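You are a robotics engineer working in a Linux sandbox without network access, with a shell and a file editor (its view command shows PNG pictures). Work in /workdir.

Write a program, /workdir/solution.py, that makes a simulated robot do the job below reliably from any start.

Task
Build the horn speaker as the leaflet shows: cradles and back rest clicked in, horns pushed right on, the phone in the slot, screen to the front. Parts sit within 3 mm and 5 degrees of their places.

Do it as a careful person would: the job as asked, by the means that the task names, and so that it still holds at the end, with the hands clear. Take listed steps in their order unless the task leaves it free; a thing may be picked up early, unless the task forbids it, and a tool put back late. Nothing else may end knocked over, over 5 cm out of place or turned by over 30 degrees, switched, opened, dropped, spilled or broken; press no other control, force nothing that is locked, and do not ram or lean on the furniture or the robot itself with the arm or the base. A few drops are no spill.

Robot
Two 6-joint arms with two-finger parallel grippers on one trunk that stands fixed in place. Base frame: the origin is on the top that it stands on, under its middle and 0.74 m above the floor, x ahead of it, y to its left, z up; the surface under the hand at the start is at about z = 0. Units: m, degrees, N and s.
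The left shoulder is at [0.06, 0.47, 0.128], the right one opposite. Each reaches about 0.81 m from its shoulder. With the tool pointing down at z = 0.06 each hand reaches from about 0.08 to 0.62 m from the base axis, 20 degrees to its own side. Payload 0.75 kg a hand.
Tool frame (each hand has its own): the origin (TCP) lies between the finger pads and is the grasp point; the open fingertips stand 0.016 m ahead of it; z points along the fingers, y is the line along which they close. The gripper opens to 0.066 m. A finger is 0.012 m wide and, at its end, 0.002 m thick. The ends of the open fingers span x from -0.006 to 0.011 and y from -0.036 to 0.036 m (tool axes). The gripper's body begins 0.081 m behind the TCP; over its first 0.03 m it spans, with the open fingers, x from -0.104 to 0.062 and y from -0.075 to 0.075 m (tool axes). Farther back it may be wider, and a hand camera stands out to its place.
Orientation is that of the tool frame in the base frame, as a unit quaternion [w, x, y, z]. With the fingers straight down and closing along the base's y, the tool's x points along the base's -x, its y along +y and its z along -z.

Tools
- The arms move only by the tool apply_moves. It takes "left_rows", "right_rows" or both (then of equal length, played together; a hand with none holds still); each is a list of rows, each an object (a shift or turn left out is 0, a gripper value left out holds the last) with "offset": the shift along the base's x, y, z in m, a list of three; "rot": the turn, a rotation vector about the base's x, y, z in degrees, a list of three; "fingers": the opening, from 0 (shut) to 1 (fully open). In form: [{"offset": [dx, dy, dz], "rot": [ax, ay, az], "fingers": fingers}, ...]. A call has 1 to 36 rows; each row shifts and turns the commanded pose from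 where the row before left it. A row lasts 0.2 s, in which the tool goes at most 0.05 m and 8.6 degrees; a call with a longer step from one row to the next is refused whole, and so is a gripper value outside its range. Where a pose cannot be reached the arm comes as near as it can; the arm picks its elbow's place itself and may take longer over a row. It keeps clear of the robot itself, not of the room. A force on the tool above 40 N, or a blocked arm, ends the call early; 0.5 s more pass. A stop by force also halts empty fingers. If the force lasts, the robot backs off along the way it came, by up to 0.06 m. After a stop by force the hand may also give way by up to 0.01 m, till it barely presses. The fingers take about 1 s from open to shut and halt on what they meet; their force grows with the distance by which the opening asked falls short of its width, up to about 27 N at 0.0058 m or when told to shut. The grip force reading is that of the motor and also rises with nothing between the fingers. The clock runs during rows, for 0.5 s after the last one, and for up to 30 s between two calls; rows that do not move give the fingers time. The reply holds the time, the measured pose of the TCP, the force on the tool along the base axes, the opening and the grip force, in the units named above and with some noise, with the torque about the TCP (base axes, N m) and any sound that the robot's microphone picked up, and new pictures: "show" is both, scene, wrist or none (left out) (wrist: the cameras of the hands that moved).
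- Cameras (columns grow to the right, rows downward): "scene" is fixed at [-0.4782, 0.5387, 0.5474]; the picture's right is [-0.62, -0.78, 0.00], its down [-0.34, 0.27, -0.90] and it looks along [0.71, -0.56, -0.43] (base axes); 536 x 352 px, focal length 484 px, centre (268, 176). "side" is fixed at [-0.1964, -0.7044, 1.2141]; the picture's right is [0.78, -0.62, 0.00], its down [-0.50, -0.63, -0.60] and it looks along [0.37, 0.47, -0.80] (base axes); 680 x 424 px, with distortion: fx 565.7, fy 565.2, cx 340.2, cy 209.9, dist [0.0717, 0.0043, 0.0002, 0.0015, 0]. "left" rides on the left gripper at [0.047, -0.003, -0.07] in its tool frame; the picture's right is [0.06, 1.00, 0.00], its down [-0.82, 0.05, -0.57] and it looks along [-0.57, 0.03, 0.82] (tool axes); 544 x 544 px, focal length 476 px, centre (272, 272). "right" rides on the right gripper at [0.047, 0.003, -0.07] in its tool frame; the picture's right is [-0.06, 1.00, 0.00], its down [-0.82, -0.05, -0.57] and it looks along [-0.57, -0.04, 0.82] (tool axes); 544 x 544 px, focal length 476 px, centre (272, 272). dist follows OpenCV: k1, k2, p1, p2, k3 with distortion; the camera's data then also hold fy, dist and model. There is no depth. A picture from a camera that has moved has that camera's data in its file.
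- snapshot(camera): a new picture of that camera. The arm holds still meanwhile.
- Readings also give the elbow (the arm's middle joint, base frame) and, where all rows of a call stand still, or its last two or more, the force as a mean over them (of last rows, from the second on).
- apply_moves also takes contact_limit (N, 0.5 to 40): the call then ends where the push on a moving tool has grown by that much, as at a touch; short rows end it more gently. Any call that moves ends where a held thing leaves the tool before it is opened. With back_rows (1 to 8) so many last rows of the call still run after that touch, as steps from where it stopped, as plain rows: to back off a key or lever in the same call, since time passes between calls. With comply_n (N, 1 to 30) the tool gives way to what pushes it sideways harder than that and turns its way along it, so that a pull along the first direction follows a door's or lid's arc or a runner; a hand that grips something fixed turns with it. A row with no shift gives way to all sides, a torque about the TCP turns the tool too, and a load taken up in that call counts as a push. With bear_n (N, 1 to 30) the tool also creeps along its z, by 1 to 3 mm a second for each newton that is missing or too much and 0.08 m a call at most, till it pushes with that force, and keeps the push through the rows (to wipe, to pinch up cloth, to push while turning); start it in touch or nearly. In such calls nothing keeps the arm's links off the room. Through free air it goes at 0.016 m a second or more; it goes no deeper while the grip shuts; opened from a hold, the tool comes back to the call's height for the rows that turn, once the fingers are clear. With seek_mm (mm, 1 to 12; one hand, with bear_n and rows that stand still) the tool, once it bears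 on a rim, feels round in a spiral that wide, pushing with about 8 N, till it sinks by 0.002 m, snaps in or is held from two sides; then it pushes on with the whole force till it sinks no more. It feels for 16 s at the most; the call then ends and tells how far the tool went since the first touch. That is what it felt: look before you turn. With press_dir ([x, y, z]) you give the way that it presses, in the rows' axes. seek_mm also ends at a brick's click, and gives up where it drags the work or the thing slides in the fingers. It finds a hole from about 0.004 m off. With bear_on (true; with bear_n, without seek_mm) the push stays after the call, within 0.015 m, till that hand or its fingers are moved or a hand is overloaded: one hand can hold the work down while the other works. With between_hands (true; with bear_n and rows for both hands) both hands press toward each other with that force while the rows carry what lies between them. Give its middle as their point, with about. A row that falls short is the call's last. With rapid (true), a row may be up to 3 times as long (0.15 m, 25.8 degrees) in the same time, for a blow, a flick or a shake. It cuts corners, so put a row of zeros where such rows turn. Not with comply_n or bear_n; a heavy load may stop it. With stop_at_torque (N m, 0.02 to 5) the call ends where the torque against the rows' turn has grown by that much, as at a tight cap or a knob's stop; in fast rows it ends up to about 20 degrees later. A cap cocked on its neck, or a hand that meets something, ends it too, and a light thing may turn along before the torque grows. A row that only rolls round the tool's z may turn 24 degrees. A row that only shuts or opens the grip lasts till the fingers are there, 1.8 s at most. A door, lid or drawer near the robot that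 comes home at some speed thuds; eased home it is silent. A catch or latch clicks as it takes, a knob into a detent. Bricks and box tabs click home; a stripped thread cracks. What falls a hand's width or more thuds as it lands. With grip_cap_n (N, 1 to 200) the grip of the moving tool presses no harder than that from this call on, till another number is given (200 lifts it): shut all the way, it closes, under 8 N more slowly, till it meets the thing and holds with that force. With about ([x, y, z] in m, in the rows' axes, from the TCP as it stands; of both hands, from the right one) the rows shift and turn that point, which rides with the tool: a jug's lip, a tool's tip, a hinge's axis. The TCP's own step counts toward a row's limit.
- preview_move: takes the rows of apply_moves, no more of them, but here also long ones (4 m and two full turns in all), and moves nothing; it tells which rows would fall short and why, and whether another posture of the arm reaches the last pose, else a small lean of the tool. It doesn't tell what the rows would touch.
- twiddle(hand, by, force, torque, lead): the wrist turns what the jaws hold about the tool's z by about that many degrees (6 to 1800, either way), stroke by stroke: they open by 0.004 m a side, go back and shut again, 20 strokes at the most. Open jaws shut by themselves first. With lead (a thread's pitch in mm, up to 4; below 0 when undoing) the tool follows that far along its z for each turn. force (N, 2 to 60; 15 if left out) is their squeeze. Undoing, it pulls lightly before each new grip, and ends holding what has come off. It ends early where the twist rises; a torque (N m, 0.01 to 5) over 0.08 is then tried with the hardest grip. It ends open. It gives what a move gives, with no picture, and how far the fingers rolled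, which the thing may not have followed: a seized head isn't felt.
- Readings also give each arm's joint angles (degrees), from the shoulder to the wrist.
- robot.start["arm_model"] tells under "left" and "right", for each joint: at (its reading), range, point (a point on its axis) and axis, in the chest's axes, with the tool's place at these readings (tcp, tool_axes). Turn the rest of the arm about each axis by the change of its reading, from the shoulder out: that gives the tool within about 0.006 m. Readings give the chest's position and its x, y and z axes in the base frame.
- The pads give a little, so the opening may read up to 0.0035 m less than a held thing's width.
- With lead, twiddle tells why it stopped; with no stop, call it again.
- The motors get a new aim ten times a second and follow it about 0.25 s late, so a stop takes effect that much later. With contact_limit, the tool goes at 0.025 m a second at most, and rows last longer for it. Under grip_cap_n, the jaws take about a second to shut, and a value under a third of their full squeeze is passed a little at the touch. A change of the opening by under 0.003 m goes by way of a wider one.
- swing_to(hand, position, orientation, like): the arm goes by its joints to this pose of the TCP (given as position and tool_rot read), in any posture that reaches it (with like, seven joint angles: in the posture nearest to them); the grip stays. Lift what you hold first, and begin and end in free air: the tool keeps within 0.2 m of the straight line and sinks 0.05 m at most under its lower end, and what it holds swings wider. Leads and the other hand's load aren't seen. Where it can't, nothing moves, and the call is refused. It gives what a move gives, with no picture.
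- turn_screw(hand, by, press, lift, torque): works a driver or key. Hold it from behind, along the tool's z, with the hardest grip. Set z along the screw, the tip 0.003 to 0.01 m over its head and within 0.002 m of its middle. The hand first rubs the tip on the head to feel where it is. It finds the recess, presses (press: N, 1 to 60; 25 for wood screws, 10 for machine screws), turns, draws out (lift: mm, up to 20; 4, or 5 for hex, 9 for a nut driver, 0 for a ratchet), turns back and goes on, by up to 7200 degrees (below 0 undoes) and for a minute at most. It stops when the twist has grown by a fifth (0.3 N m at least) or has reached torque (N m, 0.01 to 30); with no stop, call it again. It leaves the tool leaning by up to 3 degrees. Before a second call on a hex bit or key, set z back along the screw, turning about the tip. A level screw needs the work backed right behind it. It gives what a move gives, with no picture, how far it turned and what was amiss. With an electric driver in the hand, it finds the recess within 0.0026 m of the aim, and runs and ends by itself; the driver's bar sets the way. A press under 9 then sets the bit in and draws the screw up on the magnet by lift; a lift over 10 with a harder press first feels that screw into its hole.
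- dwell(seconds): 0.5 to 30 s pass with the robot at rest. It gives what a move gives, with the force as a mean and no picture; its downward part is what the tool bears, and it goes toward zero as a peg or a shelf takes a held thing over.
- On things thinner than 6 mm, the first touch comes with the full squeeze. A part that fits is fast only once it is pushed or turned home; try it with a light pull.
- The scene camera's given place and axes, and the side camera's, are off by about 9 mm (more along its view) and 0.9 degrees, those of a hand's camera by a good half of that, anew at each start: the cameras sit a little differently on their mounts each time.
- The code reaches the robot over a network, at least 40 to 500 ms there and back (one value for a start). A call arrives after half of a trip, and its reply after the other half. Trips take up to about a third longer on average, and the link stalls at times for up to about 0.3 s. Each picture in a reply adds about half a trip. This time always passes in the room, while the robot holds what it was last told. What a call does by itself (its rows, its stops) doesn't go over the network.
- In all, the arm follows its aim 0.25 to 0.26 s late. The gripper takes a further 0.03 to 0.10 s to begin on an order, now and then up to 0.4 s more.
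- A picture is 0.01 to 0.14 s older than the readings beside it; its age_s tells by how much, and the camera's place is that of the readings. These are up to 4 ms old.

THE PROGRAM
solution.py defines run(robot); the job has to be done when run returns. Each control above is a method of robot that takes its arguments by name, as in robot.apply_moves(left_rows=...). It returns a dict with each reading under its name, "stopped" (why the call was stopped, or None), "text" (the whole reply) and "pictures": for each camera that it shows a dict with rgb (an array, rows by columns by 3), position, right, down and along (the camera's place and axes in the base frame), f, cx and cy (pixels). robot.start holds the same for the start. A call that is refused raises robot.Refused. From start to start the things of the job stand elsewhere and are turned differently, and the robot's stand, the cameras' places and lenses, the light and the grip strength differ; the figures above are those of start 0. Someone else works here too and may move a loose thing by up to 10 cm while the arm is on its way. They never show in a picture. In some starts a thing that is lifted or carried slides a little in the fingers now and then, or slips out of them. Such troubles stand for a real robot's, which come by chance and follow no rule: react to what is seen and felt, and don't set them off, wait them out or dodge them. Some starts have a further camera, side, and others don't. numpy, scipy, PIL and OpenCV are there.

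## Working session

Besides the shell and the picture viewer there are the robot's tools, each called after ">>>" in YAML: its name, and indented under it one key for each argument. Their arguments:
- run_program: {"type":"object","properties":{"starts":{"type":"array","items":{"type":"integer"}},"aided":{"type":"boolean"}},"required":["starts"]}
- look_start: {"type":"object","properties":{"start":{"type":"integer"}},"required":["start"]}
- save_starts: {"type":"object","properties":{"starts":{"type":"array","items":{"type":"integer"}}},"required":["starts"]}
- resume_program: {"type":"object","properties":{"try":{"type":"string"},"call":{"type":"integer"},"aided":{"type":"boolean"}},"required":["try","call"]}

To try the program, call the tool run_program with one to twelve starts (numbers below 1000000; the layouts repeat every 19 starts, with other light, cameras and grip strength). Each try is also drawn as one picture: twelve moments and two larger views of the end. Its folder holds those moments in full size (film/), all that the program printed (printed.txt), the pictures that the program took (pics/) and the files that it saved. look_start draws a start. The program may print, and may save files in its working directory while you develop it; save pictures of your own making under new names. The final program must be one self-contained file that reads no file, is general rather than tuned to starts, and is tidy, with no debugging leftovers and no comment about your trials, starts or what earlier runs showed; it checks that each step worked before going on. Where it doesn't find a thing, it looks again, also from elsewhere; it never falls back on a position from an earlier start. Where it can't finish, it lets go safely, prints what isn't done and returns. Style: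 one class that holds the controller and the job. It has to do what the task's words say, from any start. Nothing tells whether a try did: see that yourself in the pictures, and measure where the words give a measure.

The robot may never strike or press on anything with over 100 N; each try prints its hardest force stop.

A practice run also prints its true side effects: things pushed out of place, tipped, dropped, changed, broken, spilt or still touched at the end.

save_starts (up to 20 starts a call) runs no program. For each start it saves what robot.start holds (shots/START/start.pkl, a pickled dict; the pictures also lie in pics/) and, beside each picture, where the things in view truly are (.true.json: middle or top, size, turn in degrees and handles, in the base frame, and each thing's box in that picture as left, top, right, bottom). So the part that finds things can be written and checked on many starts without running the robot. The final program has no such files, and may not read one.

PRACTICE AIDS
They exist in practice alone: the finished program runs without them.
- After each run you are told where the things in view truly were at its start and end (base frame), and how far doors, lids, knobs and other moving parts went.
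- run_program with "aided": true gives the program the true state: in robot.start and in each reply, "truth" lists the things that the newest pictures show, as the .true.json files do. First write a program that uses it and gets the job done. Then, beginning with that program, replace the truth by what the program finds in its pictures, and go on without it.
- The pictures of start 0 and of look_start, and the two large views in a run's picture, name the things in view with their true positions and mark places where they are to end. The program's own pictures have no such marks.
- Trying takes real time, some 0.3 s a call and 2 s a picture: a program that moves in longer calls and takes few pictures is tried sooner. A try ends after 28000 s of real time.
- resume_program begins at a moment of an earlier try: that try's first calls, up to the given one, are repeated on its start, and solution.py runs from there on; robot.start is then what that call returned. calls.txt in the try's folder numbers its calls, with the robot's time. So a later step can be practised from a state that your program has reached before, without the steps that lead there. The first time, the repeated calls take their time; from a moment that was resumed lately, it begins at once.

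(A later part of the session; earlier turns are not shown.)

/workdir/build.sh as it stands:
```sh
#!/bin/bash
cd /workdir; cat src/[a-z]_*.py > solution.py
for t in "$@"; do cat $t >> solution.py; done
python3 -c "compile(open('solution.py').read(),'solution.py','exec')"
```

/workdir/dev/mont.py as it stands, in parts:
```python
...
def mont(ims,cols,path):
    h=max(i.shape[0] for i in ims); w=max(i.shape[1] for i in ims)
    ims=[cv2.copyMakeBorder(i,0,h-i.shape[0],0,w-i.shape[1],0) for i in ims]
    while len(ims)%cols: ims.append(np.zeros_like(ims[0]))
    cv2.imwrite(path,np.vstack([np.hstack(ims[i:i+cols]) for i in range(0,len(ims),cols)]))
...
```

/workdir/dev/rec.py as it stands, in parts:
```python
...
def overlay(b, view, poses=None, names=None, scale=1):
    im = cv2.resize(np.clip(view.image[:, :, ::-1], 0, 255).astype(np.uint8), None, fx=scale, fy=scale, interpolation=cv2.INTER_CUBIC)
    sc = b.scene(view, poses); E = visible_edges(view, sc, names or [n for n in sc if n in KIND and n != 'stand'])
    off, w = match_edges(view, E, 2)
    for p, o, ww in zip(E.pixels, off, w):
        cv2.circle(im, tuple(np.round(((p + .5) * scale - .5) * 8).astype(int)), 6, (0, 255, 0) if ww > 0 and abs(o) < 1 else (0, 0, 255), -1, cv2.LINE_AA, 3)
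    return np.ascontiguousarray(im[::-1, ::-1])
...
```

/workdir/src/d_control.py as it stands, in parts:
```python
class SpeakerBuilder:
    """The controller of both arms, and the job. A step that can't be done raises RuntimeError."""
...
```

```bash
cd /workdir && cat src/b_vision.py src/c_arm.py
```

```text
# --------------------------------------------------------------------------------------- vision

def project(view, points):
    """Pixels of points given in the camera's frame."""
    return points[..., :2] / np.maximum(points[..., 2:], 1e-3) * view.focal + view.centre


def sample(image, pixels):
    flat = pixels.reshape(-1, 2).astype(np.float32)
    padded = np.vstack([flat, np.zeros((-len(flat) % 1000 + 1000, 2), np.float32)]).reshape(-1, 1000, 2)
    values = cv2.remap(image, padded, None, cv2.INTER_LINEAR, borderMode=cv2.BORDER_REPLICATE)
    return values.reshape(-1, image.shape[2])[:len(flat)].reshape(*pixels.shape[:-1], image.shape[2])


def cast(view, pixels, scene):
    """Depth, stuff and normal of what the scene, a dict of (model, pose), shows at these pixels."""
    rays = np.c_[(pixels - view.centre) / view.focal, np.ones(len(pixels))]
    depth = np.full(len(pixels), 1e4)
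    stuff = np.full(len(pixels), STUFF["table"])
    normal = np.tile((0.0, 0.0, 1.0), (len(pixels), 1))
    for shape, pose in scene.values():
        to_camera = inverse(view.pose) @ pose
        eye, ways = inverse(to_camera)[:3, 3], rays @ to_camera[:3, :3]
        for solid in shape.solids:
            corners = carry(to_camera, solid.corners)
            if corners[:, 2].max() < 5:
                continue
            spots = project(view, corners)
            index = np.flatnonzero(((pixels >= spots.min(0)) & (pixels <= spots.max(0))).all(1)
                                   | (corners[:, 2].min() < 5))
            if not len(index):
                continue
            slope = ways[index] @ solid.planes[:, :3].T + 1e-12
            reach = -(solid.planes[:, :3] @ eye + solid.planes[:, 3]) / slope
            entries = np.where(slope < 0, reach, -np.inf)
            entry = entries.max(1)
            hit = (entry > 0) & (entry < depth[index]) & (entry <= np.where(slope > 0, reach, np.inf).min(1))
            index = index[hit]
            depth[index], stuff[index] = entry[hit], solid.stuff
            normal[index] = solid.planes[entries[hit].argmax(1), :3] @ pose[:3, :3].T
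    return depth, stuff, normal


def visible_edges(view, scene, names):
    """Points on the edges of the named things that the view shows, and the step of colour at each."""
    found = []
    for owner, name in enumerate(names):
        shape, pose = scene[name]
        to_camera = inverse(view.pose) @ pose
        local = carry(to_camera, shape.points)
        pixels = project(view, local)
        along = project(view, local + shape.ways @ to_camera[:3, :3].T) - pixels
        length = np.linalg.norm(along, axis=1)
        keep = (local[:, 2] > 20) & ((pixels > 4) & (pixels < view.size - 5)).all(1)
        keep &= length * local[:, 2] > 0.25 * view.focal
        found.append((np.full(keep.sum(), owner), carry(pose, shape.points[keep]), pixels[keep],
                      along[keep, ::-1] * (-1, 1) / length[keep, None], local[keep, 2]))
    owner, points, pixels, across, depth = (np.concatenate(column) for column in zip(*found))
    seen = np.flatnonzero(cast(view, pixels, scene)[0] > depth - 0.5)
    sides = np.vstack([pixels[seen] + 1.5 * across[seen], pixels[seen] - 1.5 * across[seen]])
    side_depth, stuff, normal = (x.reshape(2, len(seen), *x.shape[1:]) for x in cast(view, sides, scene))
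    tint = TINTS[stuff] + np.log(0.5 + 0.5 * np.clip(normal[..., 2:], -0.3, 1))
    keep = (stuff[0] != stuff[1]) | ((normal[0] * normal[1]).sum(1) < 0.85)
    keep &= (side_depth.min(0) > depth[seen] - 12) & (stuff != STUFF["robot"]).all(0)
    seen = seen[keep]
    return SimpleNamespace(owner=owner[seen], points=points[seen], pixels=pixels[seen],
                           across=across[seen], step=(tint[0] - tint[1])[keep])


def response(change, step):
    """How well a change of colour matches the expected step; any change counts where that is faint."""
    strength = np.linalg.norm(step, axis=-1)
    signed = (change * step).sum(-1) / (strength + 1e-6)
    return np.where(strength > 0.5, signed, 0.7 * np.linalg.norm(change, axis=-1))


def match_edges(view, edges, radius):
    """For each edge point the distance across to the picture's likeliest edge, and a weight."""
    offsets = np.arange(-radius - 2, radius + 2.01, 0.5)
    line = edges.pixels[:, None] + offsets[:, None] * edges.across[:, None]
    along = 1.5 * edges.across[:, None, ::-1] * (-1, 1)
    colour = sum(sample(view.image, line + k * along) for k in (-1, 0, 1)) / 3
    slope = response(colour[:, 4:] - colour[:, :-4], edges.step[:, None])
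    contrast = (slope / ((colour[:, 4:] + colour[:, :-4]).mean(-1) / 2 + 15)).clip(0)[:, 1:-1]
    peak = (slope[:, 1:-1] >= slope[:, :-2]) & (slope[:, 1:-1] > slope[:, 2:])
    weight = peak * contrast / (contrast + 0.2)
    offsets = offsets[3:-3]
    best = (weight * np.exp(-0.7 * (offsets / radius) ** 2)).argmax(1)
    rows = np.arange(len(best))
    before, top, after = (slope[rows, best + k] for k in range(3))
    weight = weight[rows, best] * (weight[rows, best] > 0.2)
    offset = offsets[best] + 0.25 * (before - after) / np.minimum(before - 2 * top + after, -1e-6)
    return offset * (weight > 0), weight


def edge_rates(view, edges, pivot):
    """How fast the edge points move across their edges in the picture when nudged about a pivot."""
    local = carry(inverse(view.pose), edges.points)
    depth = local[:, 2:]
    rate = np.c_[edges.across, -(edges.across * local[:, :2]).sum(1, keepdims=True) / depth] * view.focal / depth
    rate = rate @ view.pose[:3, :3].T
    return np.c_[rate, np.cross(edges.points - pivot, rate) * RAD]


def robust_step(rates, offsets, weights, radius, prior, pull):
    """The step that best explains the offsets, outliers aside, and its information matrix."""
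    step = np.zeros(len(prior))
    for _ in range(5):
        weighted = rates.T * (weights / (1 + ((offsets - rates @ step) / (0.25 * radius)) ** 2))
        information = weighted @ rates
        step = np.linalg.solve(information + np.diag(prior), weighted @ offsets + prior * pull)
    return step, information


def template_scores(view, edges, poses, blur=2.0):
    """How well the edges lie on the picture's for each of these poses of theirs in the camera's frame."""
    smooth = cv2.GaussianBlur(np.log(view.image + 8), (0, 0), blur)
    slopes = np.dstack([cv2.Sobel(smooth, -1, 1, 0), cv2.Sobel(smooth, -1, 0, 1)]) * blur / 3
    pick = np.random.default_rng(0).permutation(len(edges.points))[:250]
    points, across, step = (x[pick].astype(np.float32) for x in (edges.points, edges.across, edges.step))
    scores = []
    for batch in np.array_split(poses.astype(np.float32), len(poses) // 1000 + 1):
        pixels = np.rint(project(view, points @ batch[:, :3, :3].transpose(0, 2, 1) + batch[:, None, :3, 3]))
        inside = ((pixels >= 0) & (pixels < view.size)).all(-1)
        pixels = np.clip(pixels, 0, view.size - 1).astype(int)
        slope = slopes[pixels[..., 1], pixels[..., 0]]
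        fit = response(slope[..., :3] * across[:, :1] + slope[..., 3:] * across[:, 1:], step).clip(0)
        scores.append((inside * fit / (fit + 0.3)).sum(1) / max(len(points), 1))
    return np.concatenate(scores)


def pose_grid(x=(0,), y=(0,), z=(0,), about_x=(0,), about_y=(0,), about_z=(0,)):
    return poses_from(np.array(list(itertools.product(x, y, z, about_x, about_y, about_z)), float))


def poses_from(steps):
    poses = np.tile(np.eye(4), (len(steps), 1, 1))
    poses[:, :3, 3] = steps[:, :3]
    poses[:, :3, :3] = Rotation.from_rotvec(steps[:, 3:], degrees=True).as_matrix()
    return poses


# ----------------------------------------------------------------------------------------- arms

# Joints: waist, upper arm from upright, bend of the elbow, forearm roll, wrist pitch, wrist roll.
JOINT_LOW = np.array([-170, -88, 14, -130, 12, -170.0])
JOINT_HIGH = np.array([170, 79, 160, 130, 122, 170.0])
DEAD_BAND = np.array([0.3, 0.6, 0.4, 0.1, 0.1, 0.3])  # how far a joint trails its aim
STIFFNESS = np.array([60, 240, 210, 20, 70, 20]) * 1000 * RAD  # N mm a degree
FULL_OPENING = 66.0
PINCH = shift(5.3, 0, 13)  # where the fingertips bear, in the tool's frame

# What an arm may be off by: joint zeros, sag of the joints, place of the hand, place of the shoulder.
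ERROR_SPREAD = np.concatenate([np.full(6, 2.0), (0, 0.2, 0.4, 1, 1.5, 0.2), spread(2, 0.6), spread(8, 1.0)]) + 1e-3


def arm_chain(arm, joints):
    """The tool's pose as the motors would tell it, the upper arm's and forearm's, and the joints' axes."""
    waist = shift(*arm.shoulder) @ turn(z=joints[0])
    upper = waist @ turn(y=joints[1] - 90)
    fore = upper @ shift(arm.lengths[0]) @ turn(y=joints[2])
    rolled = fore @ shift(arm.lengths[1]) @ turn(x=joints[3])
    tool = rolled @ turn(y=joints[4] + 90) @ turn(z=joints[5]) @ shift(z=arm.lengths[2])
    return SimpleNamespace(
        tool=tool, upper=upper, fore=fore,
        pivots=np.array([frame[:3, 3] for frame in (waist, waist, fore, rolled, rolled, rolled)]),
        axes=np.array([waist[:3, 2], waist[:3, 1], waist[:3, 1], fore[:3, 0], rolled[:3, 1], tool[:3, 2]]))


def arm_joints(arm, tool):
    """The joint angles, elbow up, that bring the tool to a pose in the robot's frame, or nearest to it."""
    upper, fore, hand = arm.lengths
    wrist = tool[:3, 3] - hand * tool[:3, 2] - arm.shoulder
    reach = np.linalg.norm(wrist)
    bend = np.arccos(np.clip((reach ** 2 - upper ** 2 - fore ** 2) / (2 * upper * fore), -1, 1))
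    lift = np.arccos(wrist[2] / reach) - np.arctan2(fore * np.sin(bend), upper + fore * np.cos(bend))
    waist = np.arctan2(wrist[1], wrist[0])
    rest = (turn(z=waist / RAD) @ turn(y=(lift + bend) / RAD - 90))[:3, :3].T @ tool[:3, :3]
    wrist_angles = (np.arctan2(rest[1, 2], -rest[2, 2]), np.arccos(np.clip(rest[0, 2], -1, 1)),
                    np.arctan2(rest[0, 1], -rest[0, 0]))
    return np.array([waist, lift, bend, *wrist_angles]) / RAD


def jacobian(chain, point):
    """Shift and turn of a point of the hand for a degree of each joint."""
    return np.vstack([np.cross(chain.axes, point - chain.pivots).T * RAD, chain.axes.T])


def error_rates(chain, point):
    """Shift and turn of a point of the hand for a unit of each of the arm's errors."""
    joints = jacobian(chain, point)
    weights = ((carry(chain.upper, (150, 0, 0)), 8, 2), (carry(chain.fore, (150, 0, 0)), 8, 3),
               (carry(chain.tool, (0, 0, -120)), 9, 6))
    load = sum(-newtons * jacobian(chain, place)[2] / RAD / 1000 * (np.arange(6) < bearers)
               for place, newtons, bearers in weights)
    rigid = []
    for axes, pivot in ((chain.tool[:3, :3], chain.tool[:3, 3]), (np.eye(3), chain.pivots[0])):
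        rigid.append(np.block([[axes, np.cross(axes.T, point - pivot).T * RAD], [np.zeros((3, 3)), axes]]))
    return np.hstack([joints, joints * load, *rigid])
```

```bash
cd /workdir && cat src/d_control.py
```

```text
class SpeakerBuilder:
    """The controller of both arms, and the job. A step that can't be done raises RuntimeError."""

    def __init__(self, robot):
        self.robot = robot
        self.readings = robot.start
        self.random = np.random.default_rng(0)
        self.footing = np.eye(4)  # the robot's frame in the board's
        self.at = {}  # poses of the things that no hand holds
        self.arms = {hand: self.new_arm(hand) for hand in HANDS}
        for hand, arm in self.arms.items():
            arm.aim = self.joints(hand)

    def new_arm(self, hand):
        start = self.robot.start
        build = start["arm_model"][hand]
        points = 1000 * np.array([build["point"][1], build["point"][3], build["point"][5], build["tcp"]])
        mount = inverse(self.read_tool(hand)) @ self.new_view(start["pictures"][hand], hand).pose
        return SimpleNamespace(
            shoulder=points[0] + 1000 * np.array(start["chest position"]),
            lengths=np.linalg.norm(np.diff(points, axis=0), axis=1), mount=mount, band=DEAD_BAND.copy(),
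            errors=np.zeros(len(ERROR_SPREAD)), doubt=np.diag(ERROR_SPREAD ** 2), part=None, grip=None)

    # ------------------------------------------------------------------------ where the arms are

    def read_tool(self, hand):
        pose = shift(*1000 * np.array(self.readings[hand + "_position"]))
        pose[:3, :3] = Rotation.from_quat(np.roll(self.readings[hand + "_tool_rot"], -1)).as_matrix()
        return pose

    def joints(self, hand):
        return arm_joints(self.arms[hand], self.read_tool(hand))

    def opening(self, hand):
        return 1000 * self.readings[hand + "_opening"]

    def force(self, hand):
        reading = self.readings.get(hand + "_mean force", self.readings[hand + "_wrist_force"])
        return self.footing[:3, :3] @ reading

    def tool(self, hand, joints=None):
        """The tool's true pose, now or at the given joint angles."""
        arm = self.arms[hand]
        chain = arm_chain(arm, self.joints(hand) if joints is None else joints)
        return self.footing @ nudged(chain.tool, error_rates(chain, chain.tool[:3, 3]) @ arm.errors)

    def solve(self, hand, tool, slack=0.0):
        """The joint angles for a true pose of the tool, or None where the arm can't take it."""
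        arm = self.arms[hand]
        wanted = inverse(self.footing) @ tool
        joints = arm_joints(arm, wanted)
        for _ in range(3):
            chain = arm_chain(arm, joints)
            error = error_rates(chain, chain.tool[:3, 3]) @ arm.errors
            joints = arm_joints(arm, nudged(wanted, -error))
        inside = (joints > JOINT_LOW - slack).all() and (joints < JOINT_HIGH + slack).all()
        return joints if inside else None

    def pose_of(self, name):
        for hand, arm in self.arms.items():
            if arm.part == name:
                return self.tool(hand) @ arm.grip
        return self.at[name]

    def set_pose(self, name, pose):
        for hand, arm in self.arms.items():
            if arm.part == name:
                arm.grip = inverse(self.tool(hand)) @ pose
                return
        self.at[name] = pose

    def arm_solids(self, hand, joints=None, opening=None, load=None):
        """The arm's models and poses, with what it holds or with load, a (name, grip) that it will hold."""
        arm = self.arms[hand]
        joints = self.joints(hand) if joints is None else joints
        half = (self.opening(hand) if opening is None else opening) / 2
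        tool, chain = self.tool(hand, joints), arm_chain(arm, joints)
        solids = {hand + " hand": (MODELS["hand"], tool),
                  hand + " finger+": (MODELS["finger+"], tool @ shift(y=half)),
                  hand + " finger-": (MODELS["finger-"], tool @ shift(y=-half)),
                  hand + " forearm": (MODELS["link"], self.footing @ chain.fore)}
        part, grip = load or (arm.part, arm.grip)
        if part:
            solids[part] = (MODELS[KIND[part]], tool @ grip)
        return solids

    def things(self, without=()):
        return {name: (MODELS[KIND[name]], pose) for name, pose in self.at.items() if name not in without}

    def clearance(self, solids, obstacles, limit=20.0):
        least = min(carry(pose, shape.corners)[:, 2].min() for shape, pose in solids.values())
        for (shape, pose), (other, other_pose) in itertools.product(solids.values(), obstacles.values()):
            if least < -3:
                break
            least = min(least, separation(shape, pose, other, other_pose, limit))
        return min(least, limit)

    # ------------------------------------------------------------------------------------ moving

    def send(self, hand, aims, pace=35.0, fingers=None, rest=0, **options):
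        """Leads the arm's aim through these joint angles; tells why it was stopped, if it was."""
        arm = self.arms[hand]
        rows = []
        pose = arm_chain(arm, arm.aim).tool
        for aim in aims:
            goal = arm_chain(arm, aim).tool
            step = gap(pose, goal)
            distance, angle = sizes(step)
            count = int(max(distance / pace, angle / 7)) + 1
            rows += [{"offset": list(step[:3] / count / 1000), "rot": list(step[3:] / count)}] * count
            pose = goal
        rows += [{"offset": [0, 0, 0]}] * rest
        if fingers is not None:
            rows = [dict(row, fingers=min(fingers / FULL_OPENING, 1.0)) for row in rows]
        for first in range(0, len(rows), 36):
            self.readings = self.robot.apply_moves(**{hand + "_rows": rows[first:first + 36]}, **options)
            if self.readings["stopped"]:
                arm.aim = self.joints(hand)
                return self.readings["stopped"]
        arm.aim = aims[-1] if len(aims) else arm.aim
        return None

    def drive(self, hand, path, **options):
        """Takes the arm through free air along a path of joint angles, leading each joint by its dead band."""
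        arm = self.arms[hand]
        start = self.joints(hand)
        lead = first_lead = np.clip(arm.aim - start, -arm.band, arm.band)
        arm.aim = start + lead
        place, aims = start, []
        for joints in path:
            moves = np.abs(joints - place) > 0.04
            lead = np.where(moves, np.sign(joints - place) * arm.band, lead)
            place = np.where(moves, joints, place)
            aims.append(place + lead)
        stopped = self.send(hand, aims, **options)
        if not stopped:
            reversed_ = (np.abs(lead - first_lead) > 1.2 * arm.band) & (np.abs(place - start) < 4)
            short = np.clip((place - self.joints(hand)) * np.sign(lead), -0.3, 0.3)
            arm.band = np.clip(arm.band + 0.15 * short * reversed_, 0.3 * DEAD_BAND, 3 * DEAD_BAND)
        return stopped

    def line(self, hand, start, end):
        """Joint angles along a straight move of the tool, or None if they leave the arm's range."""
        step = gap(start, end)
        distance, angle = sizes(step)
        count = int(max(distance / 8, angle / 4)) + 1
        path = [self.solve(hand, nudged(start, step * (i + 1) / count), slack=4) for i in range(count)]
        return None if any(joints is None for joints in path) else path

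    def glide(self, hand, tool, pace=12.0, **options):
        path = self.line(hand, self.tool(hand), tool)
        if path is None:
            raise RuntimeError(f"the {hand} arm can't reach")
        return self.drive(hand, path, pace=pace, **options)

    def settle(self, hand, tool, within=0.6, tries=6, point=PINCH):
        """Corrects the tool's pose until a point of the hand lies within a distance of its place."""
        for _ in range(tries):
            distance, angle = sizes(gap(self.tool(hand) @ point, tool @ point))
            if distance < within and angle < within:
                return
            self.glide(hand, tool)

    def grip(self, hand, opening):
        self.send(hand, [], fingers=opening, rest=2)

    def plan(self, hand, goal):
        """A path of joint angles to the goal that keeps the arm and its load clear, or None."""
        start = self.joints(hand)
        obstacles = {**self.things(), **self.arm_solids(OTHER[hand])}
        ends = [(joints, self.tool(hand, joints), self.clearance(self.arm_solids(hand, joints), obstacles))
                for joints in (start, goal)]

        def leg(a, b):
            count = int(max(np.abs(b - a)[:3].max() / 2.5, np.abs(b - a).max() / 6)) + 1
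            return [a + (b - a) * (i + 1) / count for i in range(count)]

        def free(joints):
            needed = min([15.0] + [room - 1.5 + 0.7 * np.abs(joints - end).max() for end, _, room in ends])
            return self.clearance(self.arm_solids(hand, joints), obstacles, 16) >= needed

        def raised(pose, height):
            for pull in (0, 0.1, 0.2):
                towards = carry(self.footing, self.arms[hand].shoulder)[:2] - pose[:2, 3]
                joints = self.solve(hand, shift(*pull * towards, max(0, height - pose[2, 3])) @ pose)
                if joints is not None:
                    return joints
            return None

        detours = [[]] + [[raised(pose, height) for _, pose, _ in ends] for height in (140, 190, 240, 290)]
        for attempt in range(45):
            if attempt >= len(detours):
                first, last = detours[self.random.integers(2, 5)]
                middle = (start + goal) / 2 + self.random.normal(0, (20, 15, 15, 10, 15, 15)) - (0, 15, 0, 0, 0, 0)
                detours.append([first, np.clip(middle, JOINT_LOW, JOINT_HIGH), last])
            stops = [start] + [joints for joints in detours[attempt] if joints is not None] + [goal]
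            path = [joints for a, b in zip(stops, stops[1:]) for joints in leg(a, b)]
            if all(free(path[i]) for i in self.random.permutation(len(path))):
                return path
        return None

    def travel(self, hand, goal, **options):
        """Takes the arm to joint angles, round whatever is in the way."""
        path = self.plan(hand, goal)
        if path is None:
            raise RuntimeError(f"the {hand} arm finds no free way")
        stopped = self.drive(hand, path, **options)
        if stopped:
            raise RuntimeError(f"the {hand} arm was stopped on its way: {stopped}")

    def park(self, hand):
        home = shift(230, SIDE[hand] * 360, 250) @ pointing(-SIDE[hand] * 45)
        self.travel(hand, arm_joints(self.arms[hand], home))

    def bear(self, hand, tool, force, point, **options):
        """Aims the tool at a pose and, beyond it, by as much as makes a point push with a force."""
        arm = self.arms[hand]
        joints = self.solve(hand, tool, slack=8)
        if joints is None:
            raise RuntimeError(f"the {hand} arm can't reach")
        rates = jacobian(arm_chain(arm, joints), carry(inverse(self.footing), point))[:3]
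        goal = joints + (force @ self.footing[:3, :3]) @ rates / RAD / STIFFNESS
        lead = np.clip((goal - self.joints(hand)) / 0.1, -1, 1) * arm.band
        return self.send(hand, [goal + lead], pace=3.0, rest=2, **options)
```

```bash
cd /workdir && cat src/e_seeing.py dev/rec.py dev/t_survey.py dev/mont.py
```

```text
    # ------------------------------------------------------------------------------------ seeing

    def new_view(self, picture, hand):
        pose = shift(*1000 * np.array(picture["position"]))
        pose[:3, :3] = Rotation.from_matrix(np.array([picture[k] for k in ("right", "down", "along")]).T).as_matrix()
        return SimpleNamespace(
            hand=hand, pose=pose, focal=picture["f"], centre=np.array([picture["cx"], picture["cy"]]) - 0.5,
            image=cv2.GaussianBlur(picture["rgb"].astype(np.float32), (0, 0), 0.7),
            size=np.array(picture["rgb"].shape[1::-1]))

    def photograph(self, hand):
        """A picture from a hand's camera, with the camera's pose as far as the arm's is known."""
        self.readings = self.robot.apply_moves(**{hand + "_rows": [{"offset": [0, 0, 0]}]}, show="wrist")
        view = self.new_view(self.readings["pictures"][hand], hand)
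        view.joints, view.opening = self.joints(hand), self.opening(hand)
        view.other = self.arm_solids(OTHER[hand])
        self.expect(view)
        return view

    def camera_rates(self, view):
        arm = self.arms[view.hand]
        chain = arm_chain(arm, view.joints)
        return np.kron(np.eye(2), self.footing[:3, :3]) @ error_rates(chain, (chain.tool @ arm.mount)[:3, 3])

    def expect(self, view):
        arm, rates = self.arms[view.hand], self.camera_rates(view)
        view.pose = view.expected = self.tool(view.hand, view.joints) @ arm.mount
        view.doubt = np.sqrt(np.diag(rates @ arm.doubt @ rates.T)) + spread(0.5, 0.2)

    def learn(self, view):
        """Updates the arm's errors by where the camera was found to be."""
        arm, rates = self.arms[view.hand], self.camera_rates(view)
        noise = np.linalg.inv(view.information / 6 + np.diag(spread(50, 20) ** -2)) + np.diag(spread(0.3, 0.1) ** 2)
        gain = arm.doubt @ rates.T @ np.linalg.inv(rates @ arm.doubt @ rates.T + noise)
        arm.errors = arm.errors + gain @ gap(self.tool(view.hand, view.joints) @ arm.mount, view.pose)
        arm.doubt = arm.doubt - gain @ rates @ arm.doubt

    def scene(self, view, poses=None):
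        """All that is known to stand before a view; poses overrides where things are."""
        tool = view.pose @ inverse(self.arms[view.hand].mount)
        scene = {name: solid for name, solid in view.other.items() if name not in KIND}
        scene["finger+"] = (MODELS["finger+"], tool @ shift(y=view.opening / 2))
        scene["finger-"] = (MODELS["finger-"], tool @ shift(y=-view.opening / 2))
        scene.update(self.things())
        scene.update({arm.part: (MODELS[KIND[arm.part]], self.pose_of(arm.part))
                      for arm in self.arms.values() if arm.part})
        scene.update({name: (MODELS[KIND[name]], pose) for name, pose in (poses or {}).items()})
        return scene

    def fit(self, views, guesses=None, doubts=None, radii=(8, 5, 3, 2, 2), cameras=True):
        """Fits the cameras' poses, and those of the guessed things, to the edges in the pictures.

        Gives for each thing its pose, its spread, and the number and share of its edge points that match.
        """
        guesses = guesses or {}
        poses, loose = dict(guesses), list(guesses)
        names = loose + [name for name in self.at if cameras and name not in [*loose, "stand", "leaflet"]]
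        doubt = [doubts[name] for name in loose] + [view.doubt if cameras else spread(1e-3, 1e-3) for view in views]
        prior = np.concatenate(doubt) ** -2 * 4
        middles = [shift(*MODELS[KIND[name]].middle) for name in loose]
        for radius in radii:
            rates, offsets, weights, owners = [], [], [], []
            for v, view in enumerate(views):
                edges = visible_edges(view, self.scene(view, poses), names)
                offset, weight = match_edges(view, edges, radius)
                rate = np.zeros((len(offset), len(loose) + len(views), 6))
                rate[:, len(loose) + v] = -edge_rates(view, edges, view.pose[:3, 3])
                for k, name in enumerate(loose):
                    rate[:, k] = edge_rates(view, edges, (poses[name] @ middles[k])[:3, 3]) * (edges.owner == k)[:, None]
                rates.append(rate.reshape(len(offset), len(prior)))
                offsets.append(offset)
                weights.append(weight)
                owners.append(edges.owner)
            rates, offsets, weights, owners = (np.concatenate(x) for x in (rates, offsets, weights, owners))
            pull = [gap(poses[name] @ middle, guesses[name] @ middle) for name, middle in zip(loose, middles)]
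            pull += [gap(view.pose, view.expected) * cameras for view in views]
            step, information = robust_step(rates, offsets, weights, radius, prior, np.concatenate(pull))
            for k, name in enumerate(loose):
                poses[name] = nudged(poses[name] @ middles[k], step[6 * k:6 * k + 6]) @ inverse(middles[k])
            for k, view in enumerate(views, len(loose)):
                if cameras:
                    view.pose = nudged(view.pose, step[6 * k:6 * k + 6])
                    view.information = information[6 * k:6 * k + 6, 6 * k:6 * k + 6]
        matched = (weights > 0) & (np.abs(offsets - rates @ step) < 1)
        spreads = 2 * np.sqrt(np.diag(np.linalg.inv(information + np.diag(prior)))).reshape(-1, 6)
        return {name: SimpleNamespace(pose=poses.get(name), spread=spreads[k] if name in loose else None,
                                      count=matched[owners == k].sum(), seen=(owners == k).sum(),
                                      share=matched[owners == k].sum() / max((owners == k).sum(), 1))
                for k, name in enumerate(names)}

    def locate(self, view):
        """Finds the camera's true pose from the known things that it shows; tells if they match."""
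        doubt = view.doubt[3:].max()
        if doubt > 0.5:
            edges = visible_edges(view, self.scene(view), [name for name in self.at if name not in ("stand", "leaflet")])
            reach = min(3 * doubt + 1, 8)
            swings, rolls = np.arange(-reach, reach, 0.5), np.arange(-(reach // 1.5), reach // 1.5 + 1) * 1.5
            poses = pose_grid(about_x=swings, about_y=swings, about_z=rolls) @ inverse(view.pose)
            view.pose = inverse(poses[template_scores(view, edges, poses).argmax()])
        found = self.fit([view], radii=(10, 7, 5, 3, 2, 2) if doubt > 0.5 else (6, 3, 2)).values()
        count = sum(thing.count for thing in found)
        view.share = count / max(sum(thing.seen for thing in found), 1)
        view.found = count > 80 and view.share > 0.45
        if not view.found:
            view.pose = view.expected
        return view.found

    def look(self, hand):
        """Takes a picture, locates it and, if the hand is empty, learns the arm's errors from it."""
        view = self.photograph(hand)
        if self.locate(view) and not self.arms[hand].part:
            self.learn(view)
        return view

    def calibrate_mount(self, views):
        """Finds where the camera sits on its hand from the outline of the fingers in its pictures."""
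        arm = self.arms[views[0].hand]
        corners = np.array([(-23.8, 6.6, -50), (0.3, 0, 16), (10.3, 0, 16), (10.3, 1.5, 16), (19.4, 21.5, -30)])

        def outline(view, mount):
            points, across = [], []
            for side, (a, b, count) in itertools.product(BOTH, ((1, 0, 30), (1, 2, 10), (3, 4, 30))):
                end = corners[a] + (corners[b] - corners[a]) * (0.45 if count > 10 else 1)
                line = np.linspace(corners[a], end, count + 2)[1:-1] + (0, view.opening / 2, 0)
                pixels = project(view, carry(inverse(mount), line * (1, side, 1)))
                inner = project(view, carry(inverse(mount), (4, side * (view.opening / 2 + 5), 2)))
                normal = (pixels[-1] - pixels[0])[::-1] * (-1, 1)
                normal *= np.sign(normal @ (pixels[0] - inner)) / np.linalg.norm(normal)
                points.append(line * (1, side, 1))
                across.append(np.tile(normal, (count, 1)))
            points = np.vstack(points)
            return SimpleNamespace(points=points, across=np.vstack(across), step=np.ones((len(points), 3)),
                                   pixels=project(view, carry(inverse(mount), points)))

        across, along = np.arange(-12, 12.1, 1), np.arange(-20, 20.1, 2.5)
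        poses = pose_grid(across, across, along) @ inverse(arm.mount)
        scores = sum(template_scores(view, outline(view, arm.mount), poses, blur=3) for view in views)
        mount = inverse(poses[scores.argmax()])
        for radius in (10, 6, 4, 3, 2, 2):
            rates, offsets, weights = [], [], []
            for view in views:
                edges = outline(view, mount)
                offset, weight = match_edges(view, edges, radius)
                rates.append(-edge_rates(SimpleNamespace(pose=mount, focal=view.focal), edges, mount[:3, 3]))
                offsets.append(offset)
                weights.append(weight * ((edges.pixels > 2) & (edges.pixels < view.size - 3)).all(1))
            step, _ = robust_step(np.vstack(rates), np.concatenate(offsets), np.concatenate(weights), radius,
                                  spread(5, 0.3) ** -2 * 4, gap(mount, arm.mount))
            mount = nudged(mount, step)
        arm.mount = mount

    def find_board(self, view):
        """Looks for the board all over the table; leaves the view's pose in the board's frame."""
        guess = shift(180, 0, 0)
        seen_from = view.pose
        view.pose = inverse(guess) @ seen_from
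        view.other = {}
        edges = visible_edges(view, self.things(), ["base"])
        moves = pose_grid(np.arange(-100, 101, 5), np.arange(-160, 161, 5), about_z=np.arange(-24, 25, 4))
        scores = template_scores(view, edges, inverse(view.pose) @ moves, blur=3)
        for _ in range(4):
            best = moves[scores.argmax()]
            view.pose = view.expected = inverse(guess @ best) @ seen_from
            view.doubt = spread(20, 4)
            self.fit([view], radii=(14, 10, 7))
            view.expected, view.doubt = view.pose, spread(10, 1.5)
            if self.locate(view) and view.share > 0.55:
                return True
            scores[np.linalg.norm(moves[:, :3, 3] - best[:3, 3], axis=1) < 20] = 0
        return False

    def viewpoint(self, hand, focus, yaw, lean, distance, avoid=(), subject=()):
        """Joint angles from which the camera sees a point, as near to the wanted way as there is room."""
        arm = self.arms[hand]
        others = [self.arm_solids(OTHER[hand]), *avoid]
        obstacles = {**self.things(), **{(i, name): solid for i, solids in enumerate(others) for name, solid in solids.items()}}
        screen = {**self.things(subject), **{name: solid for name, solid in others[-1].items() if name not in subject}}
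        changes = itertools.product((0, -15, 15, -30, 30, -50, 50), (0, -10, 10, -20, 20, -35), (0, 35, 70, -25, 120))
        for d_yaw, d_lean, d_far in sorted(changes, key=lambda c: abs(c[0]) / 15 + abs(c[1]) / 10 + abs(c[2]) / 30):
            camera = pointing(yaw + d_yaw, lean + d_lean) @ arm.mount
            camera[:3, 3] = focus - (distance + d_far) * (camera[:3, 2] - 0.08 * camera[:3, 1])
            joints = self.solve(hand, camera @ inverse(arm.mount))
            if joints is None or self.clearance(self.arm_solids(hand, joints, FULL_OPENING), obstacles, 26) < 25:
                continue
            lens = SimpleNamespace(pose=camera, focal=500.0, centre=np.zeros(2))
            spot = carry(inverse(camera), focus)
            pixels = project(lens, spot) + [(0, 0), (30, 0), (-30, 0), (0, 30), (0, -30)]
            if (cast(lens, pixels, screen)[0] > spot[2] - 45).sum() >= 4:
                return joints
        return None

    def look_at(self, hand, focus, yaw, lean, distance, **options):
        joints = self.viewpoint(hand, np.array(focus, float), yaw, lean, distance, **options)
        if joints is None:
            raise RuntimeError(f"the {hand} camera finds no place to look from")
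        self.travel(hand, joints, fingers=FULL_OPENING)
        return self.look(hand)

    def survey(self):
        """Finds the board, and calibrates the cameras' mounts and the arms. Gives the pictures."""
        for hand in HANDS:
            self.park(hand)
        views, found, read = {}, [], []
        for hand in HANDS:
            side, views[hand] = SIDE[hand], []
            for y, z, yaw, opening in ((190, 230, -90, 30), (220, 250, -80, 48), (200, 240, -95, 66)):
                tool = shift(190, side * y, z) @ pointing(side * yaw)
                self.travel(hand, arm_joints(self.arms[hand], tool), fingers=opening, rest=3)
                views[hand].append(self.photograph(hand))
            self.calibrate_mount(views[hand])
        self.at = {"board": np.eye(4), "base": np.eye(4), **HOLDERS}
        for hand in HANDS:
            for view in views[hand][::-1]:
                self.expect(view)
                place = view.pose[:2, 3]
                if self.find_board(view):
                    views[hand].remove(view)
                    views[hand].insert(0, view)
                    found.append(view.pose[:2, 3])
                    read.append(place)
                    break
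            else:
                raise RuntimeError("the parts board isn't in sight")
        across, read_across = found[0] - found[1], read[0] - read[1]
        self.footing = turn(z=(np.arctan2(*across[::-1]) - np.arctan2(*read_across[::-1])) / RAD)
        self.footing[:2, 3] = np.mean(found, 0) - self.footing[:2, :2] @ np.mean(read, 0)
        self.at["stand"] = self.footing
        for hand in HANDS:
            self.learn(views[hand][0])
            for view in views[hand][1:]:
                self.expect(view)
                view.other = {}
                if self.locate(view):
                    self.learn(view)
        return views["left"] + views["right"]



# ======== dev only ========
import pickle, time, os, copy
np.set_printoptions(suppress=True, linewidth=170, precision=2)
class Recorder:
    def __init__(s, robot):
        s.r = robot; s.start = robot.start; s.Refused = robot.Refused; s.n = 0
        s.f = open('replies.pkl', 'wb'); pickle.dump(('start', {}, robot.start), s.f)
    def __getattr__(s, name):
        def call(**kw):
            o = getattr(s.r, name)(**kw); s.n += 1
            pickle.dump((name, kw, o), s.f); s.f.flush()
            return o
        return call
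def overlay(b, view, poses=None, names=None, scale=1):
    im = cv2.resize(np.clip(view.image[:, :, ::-1], 0, 255).astype(np.uint8), None, fx=scale, fy=scale, interpolation=cv2.INTER_CUBIC)
    sc = b.scene(view, poses); E = visible_edges(view, sc, names or [n for n in sc if n in KIND and n != 'stand'])
    off, w = match_edges(view, E, 2)
    for p, o, ww in zip(E.pixels, off, w):
        cv2.circle(im, tuple(np.round(((p + .5) * scale - .5) * 8).astype(int)), 6, (0, 255, 0) if ww > 0 and abs(o) < 1 else (0, 0, 255), -1, cv2.LINE_AA, 3)
    return np.ascontiguousarray(im[::-1, ::-1])
def dump(b, path, **extra):
    pickle.dump(({k: v for k, v in b.__dict__.items() if k != 'robot'}, extra), open(path, 'wb'))
class Dev(SpeakerBuilder):
    def learn(s, view):
        g = gap(s.tool(view.hand, view.joints) @ s.arms[view.hand].mount, view.pose)
        print('  learn', view.hand, 'share %.2f' % view.share, 'innov', g, 'doubt', view.doubt, 'cpu %.0f' % time.process_time())
        super().learn(view)
def run(robot):
    b = Dev(Recorder(robot))
    m0 = {h: b.arms[h].mount.copy() for h in HANDS}
    views = b.survey()
    for h in HANDS: print(h, 'mount', gap(m0[h], b.arms[h].mount))
    print('footing', gap(np.eye(4), inverse(b.footing)))
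    b.at['leaflet'] = b.footing @ shift(450, 0, 0)
    b.park('right')
    for a in (((130, 250, 30), -20, -15, 330), ((120, 90, 40), -50, -10, 300), ((60, 200, 30), -110, -25, 330)):
        views.append(b.look_at('left', *a))
    b.park('left')
    for a in (((150, -130, 40), 15, -5, 330), ((60, -100, 30), 110, -10, 300)):
        views.append(b.look_at('right', *a))
    for v in views: v.image = v.image.astype(np.float16)
    dump(b, 'state.pkl', views=views)
import pickle,sys,numpy as np,cv2
def mont(ims,cols,path):
    h=max(i.shape[0] for i in ims); w=max(i.shape[1] for i in ims)
    ims=[cv2.copyMakeBorder(i,0,h-i.shape[0],0,w-i.shape[1],0) for i in ims]
    while len(ims)%cols: ims.append(np.zeros_like(ims[0]))
    cv2.imwrite(path,np.vstack([np.hstack(ims[i:i+cols]) for i in range(0,len(ims),cols)]))
if __name__=='__main__':
    log=pickle.load(open(sys.argv[1],'rb')); tags=sys.argv[3:]
    ims=[]
    for i,(tag,cmd,o) in enumerate(log):
        if tag in tags:
            for c,p in o['pictures'].items():
                im=np.ascontiguousarray(p['rgb'][::-1,::-1,::-1]); cv2.putText(im,f'{i} {tag}',(5,20),0,0.6,(0,255,255),1); ims.append(im)
    mont(ims,3,sys.argv[2])
```

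View /workdir/start0/pics/000_scene.png

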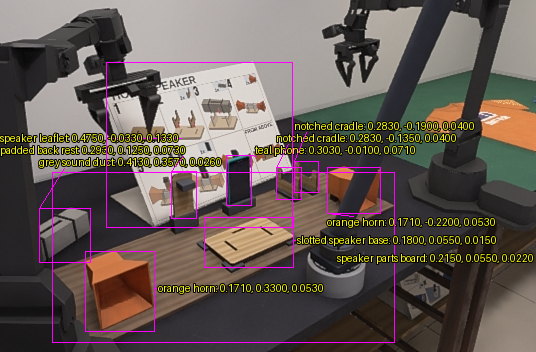

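View /workdir/start0/pics/000_side.png

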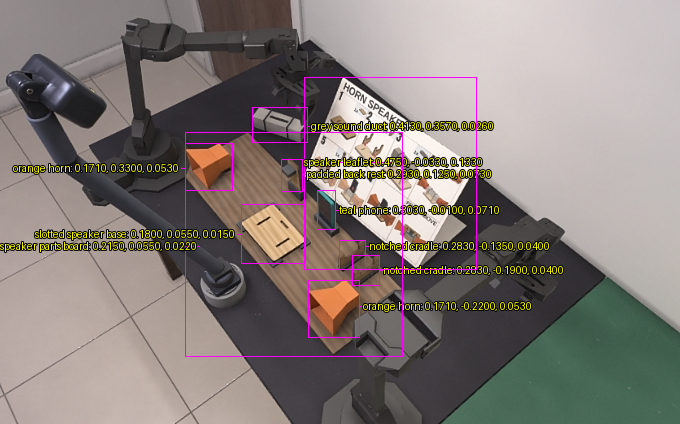

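```bash
cd /workdir && ls runs/* | head -60; ls shots/1 shots/1/pics; python3 -c "
import json,glob
f=glob.glob('shots/1/pics/*scene*.true.json')[0]
print(open(f).read()[:2500])"
```

```text
runs/002_start5:
pics

runs/003_start5:
calls.txt
film
film.png
log.pkl
pics
printed.txt
solution.py

runs/004_start5:
calls.txt
film
film.png
log.pkl
pics
printed.txt
solution.py

runs/005_start5:
calls.txt
film
film.png
pics
printed.txt
solution.py

runs/006_start5:
calls.txt
film
film.png
pics
printed.txt
solution.py

runs/007_start1:
calls.txt
film
film.png
pics
printed.txt
replies.pkl
solution.py
state.pkl
shots/1:
pics
start.pkl

shots/1/pics:
000_left.json
000_left.png
000_left.true.json
000_right.json
000_right.png
000_right.true.json
000_scene.json
000_scene.png
000_scene.true.json
000_side.json
000_side.png
000_side.true.json
{"time_s": 0.0, "things": [{"name": "grey sound duct", "centre": [0.176, 0.205, 0.035], "size": [0.156, 0.052, 0.052], "yaw": 9.0, "tilt": 0, "foot_top_z": [0.009, 0.061], "box": [140, 177, 192, 216]}, {"name": "orange horn", "centre": [0.171, 0.33, 0.053], "size": [0.088, 0.088, 0.089], "yaw": -90.0, "tilt": 90, "foot_top_z": [0.009, 0.097], "box": [113, 162, 156, 195]}, {"name": "orange horn", "centre": [0.171, -0.22, 0.053], "size": [0.088, 0.088, 0.089], "yaw": -90.0, "tilt": 90, "foot_top_z": [0.009, 0.097], "box": [255, 231, 313, 294]}, {"name": "teal phone", "centre": [0.303, -0.01, 0.071], "size": [0.058, 0.124, 0.008], "yaw": -90.0, "tilt": 90, "foot_top_z": [0.009, 0.133], "box": [250, 167, 269, 213]}, {"name": "notched cradle", "centre": [0.283, -0.135, 0.04], "size": [0.006, 0.076, 0.06], "yaw": -90.0, "tilt": 0, "foot_top_z": [0.01, 0.07], "box": [280, 208, 305, 237]}, {"name": "notched cradle", "centre": [0.283, -0.19, 0.04], "size": [0.006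, 0.076, 0.06], "yaw": -90.0, "tilt": 0, "foot_top_z": [0.01, 0.07], "box": [299, 216, 324, 244]}, {"name": "padded back rest", "centre": [0.282, 0.089, 0.025], "size": [0.044, 0.032, 0.126], "yaw": -128.0, "tilt": 76, "foot_top_z": [-0.015, 0.065], "box": [203, 188, 250, 208]}, {"name": "speaker leaflet", "centre": [0.447, -0.013, 0.133], "size": [0.42, 0.193, 0.265], "yaw": -89.0, "tilt": 0, "foot_top_z": [0.0, 0.265], "box": [221, 90, 365, 244]}, {"name": "speaker parts board", "centre": [0.215, 0.055, 0.022], "size": [0.7, 0.23, 0.043], "yaw": -90.0, "tilt": 0, "foot_top_z": [0.0, 0.043], "box": [107, 170, 358, 312]}, {"name": "slotted speaker base", "centre": [0.18, 0.055, 0.015], "size": [0.15, 0.1, 0.012], "yaw": -90.0, "tilt": 0, "foot_top_z": [0.009, 0.021], "box": [168, 204, 239, 242]}]}
```

```bash
cd /workdir && cat > dev/load.py <<'EOF'
"""Load a dumped controller state with the current sources."""
import sys, glob, pickle, types, os
sys.path.insert(0, '/workdir/dev')
from mont import mont
_src = ''.join(open(f).read() for f in sorted(glob.glob('/workdir/src/[a-z]_*.py'))) + open('/workdir/dev/rec.py').read()
open('/workdir/tmp/cur.py', 'w').write(_src)
sys.path.insert(0, '/workdir/tmp')
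from cur import *
import cur
def load(path):
    d, extra = pickle.load(open(path, 'rb'))
    b = SpeakerBuilder.__new__(SpeakerBuilder); b.__dict__.update(d)
    for v in extra.get('views', []): v.image = v.image.astype(np.float32)
    return b, extra
def replies(run):
    out = []
    with open(run + '/replies.pkl', 'rb') as f:
        while True:
            try: out.append(pickle.load(f))
            except EOFError: return out
EOF
cat > tmp/v.py <<'EOF'
import sys; sys.path.insert(0,'/workdir/dev')
from load import *
b,e=load(sys.argv[1]+'/state.pkl')
ims=[cv2.resize(overlay(b,v),None,fx=.75,fy=.75,interpolation=cv2.INTER_AREA) for v in e['views']]
mont(ims,4,'tmp/v.png')
EOF
python3 tmp/v.py runs/007_start1; ./build.sh dev/rec.py dev/t_survey.py
```

```text
(no output)
```

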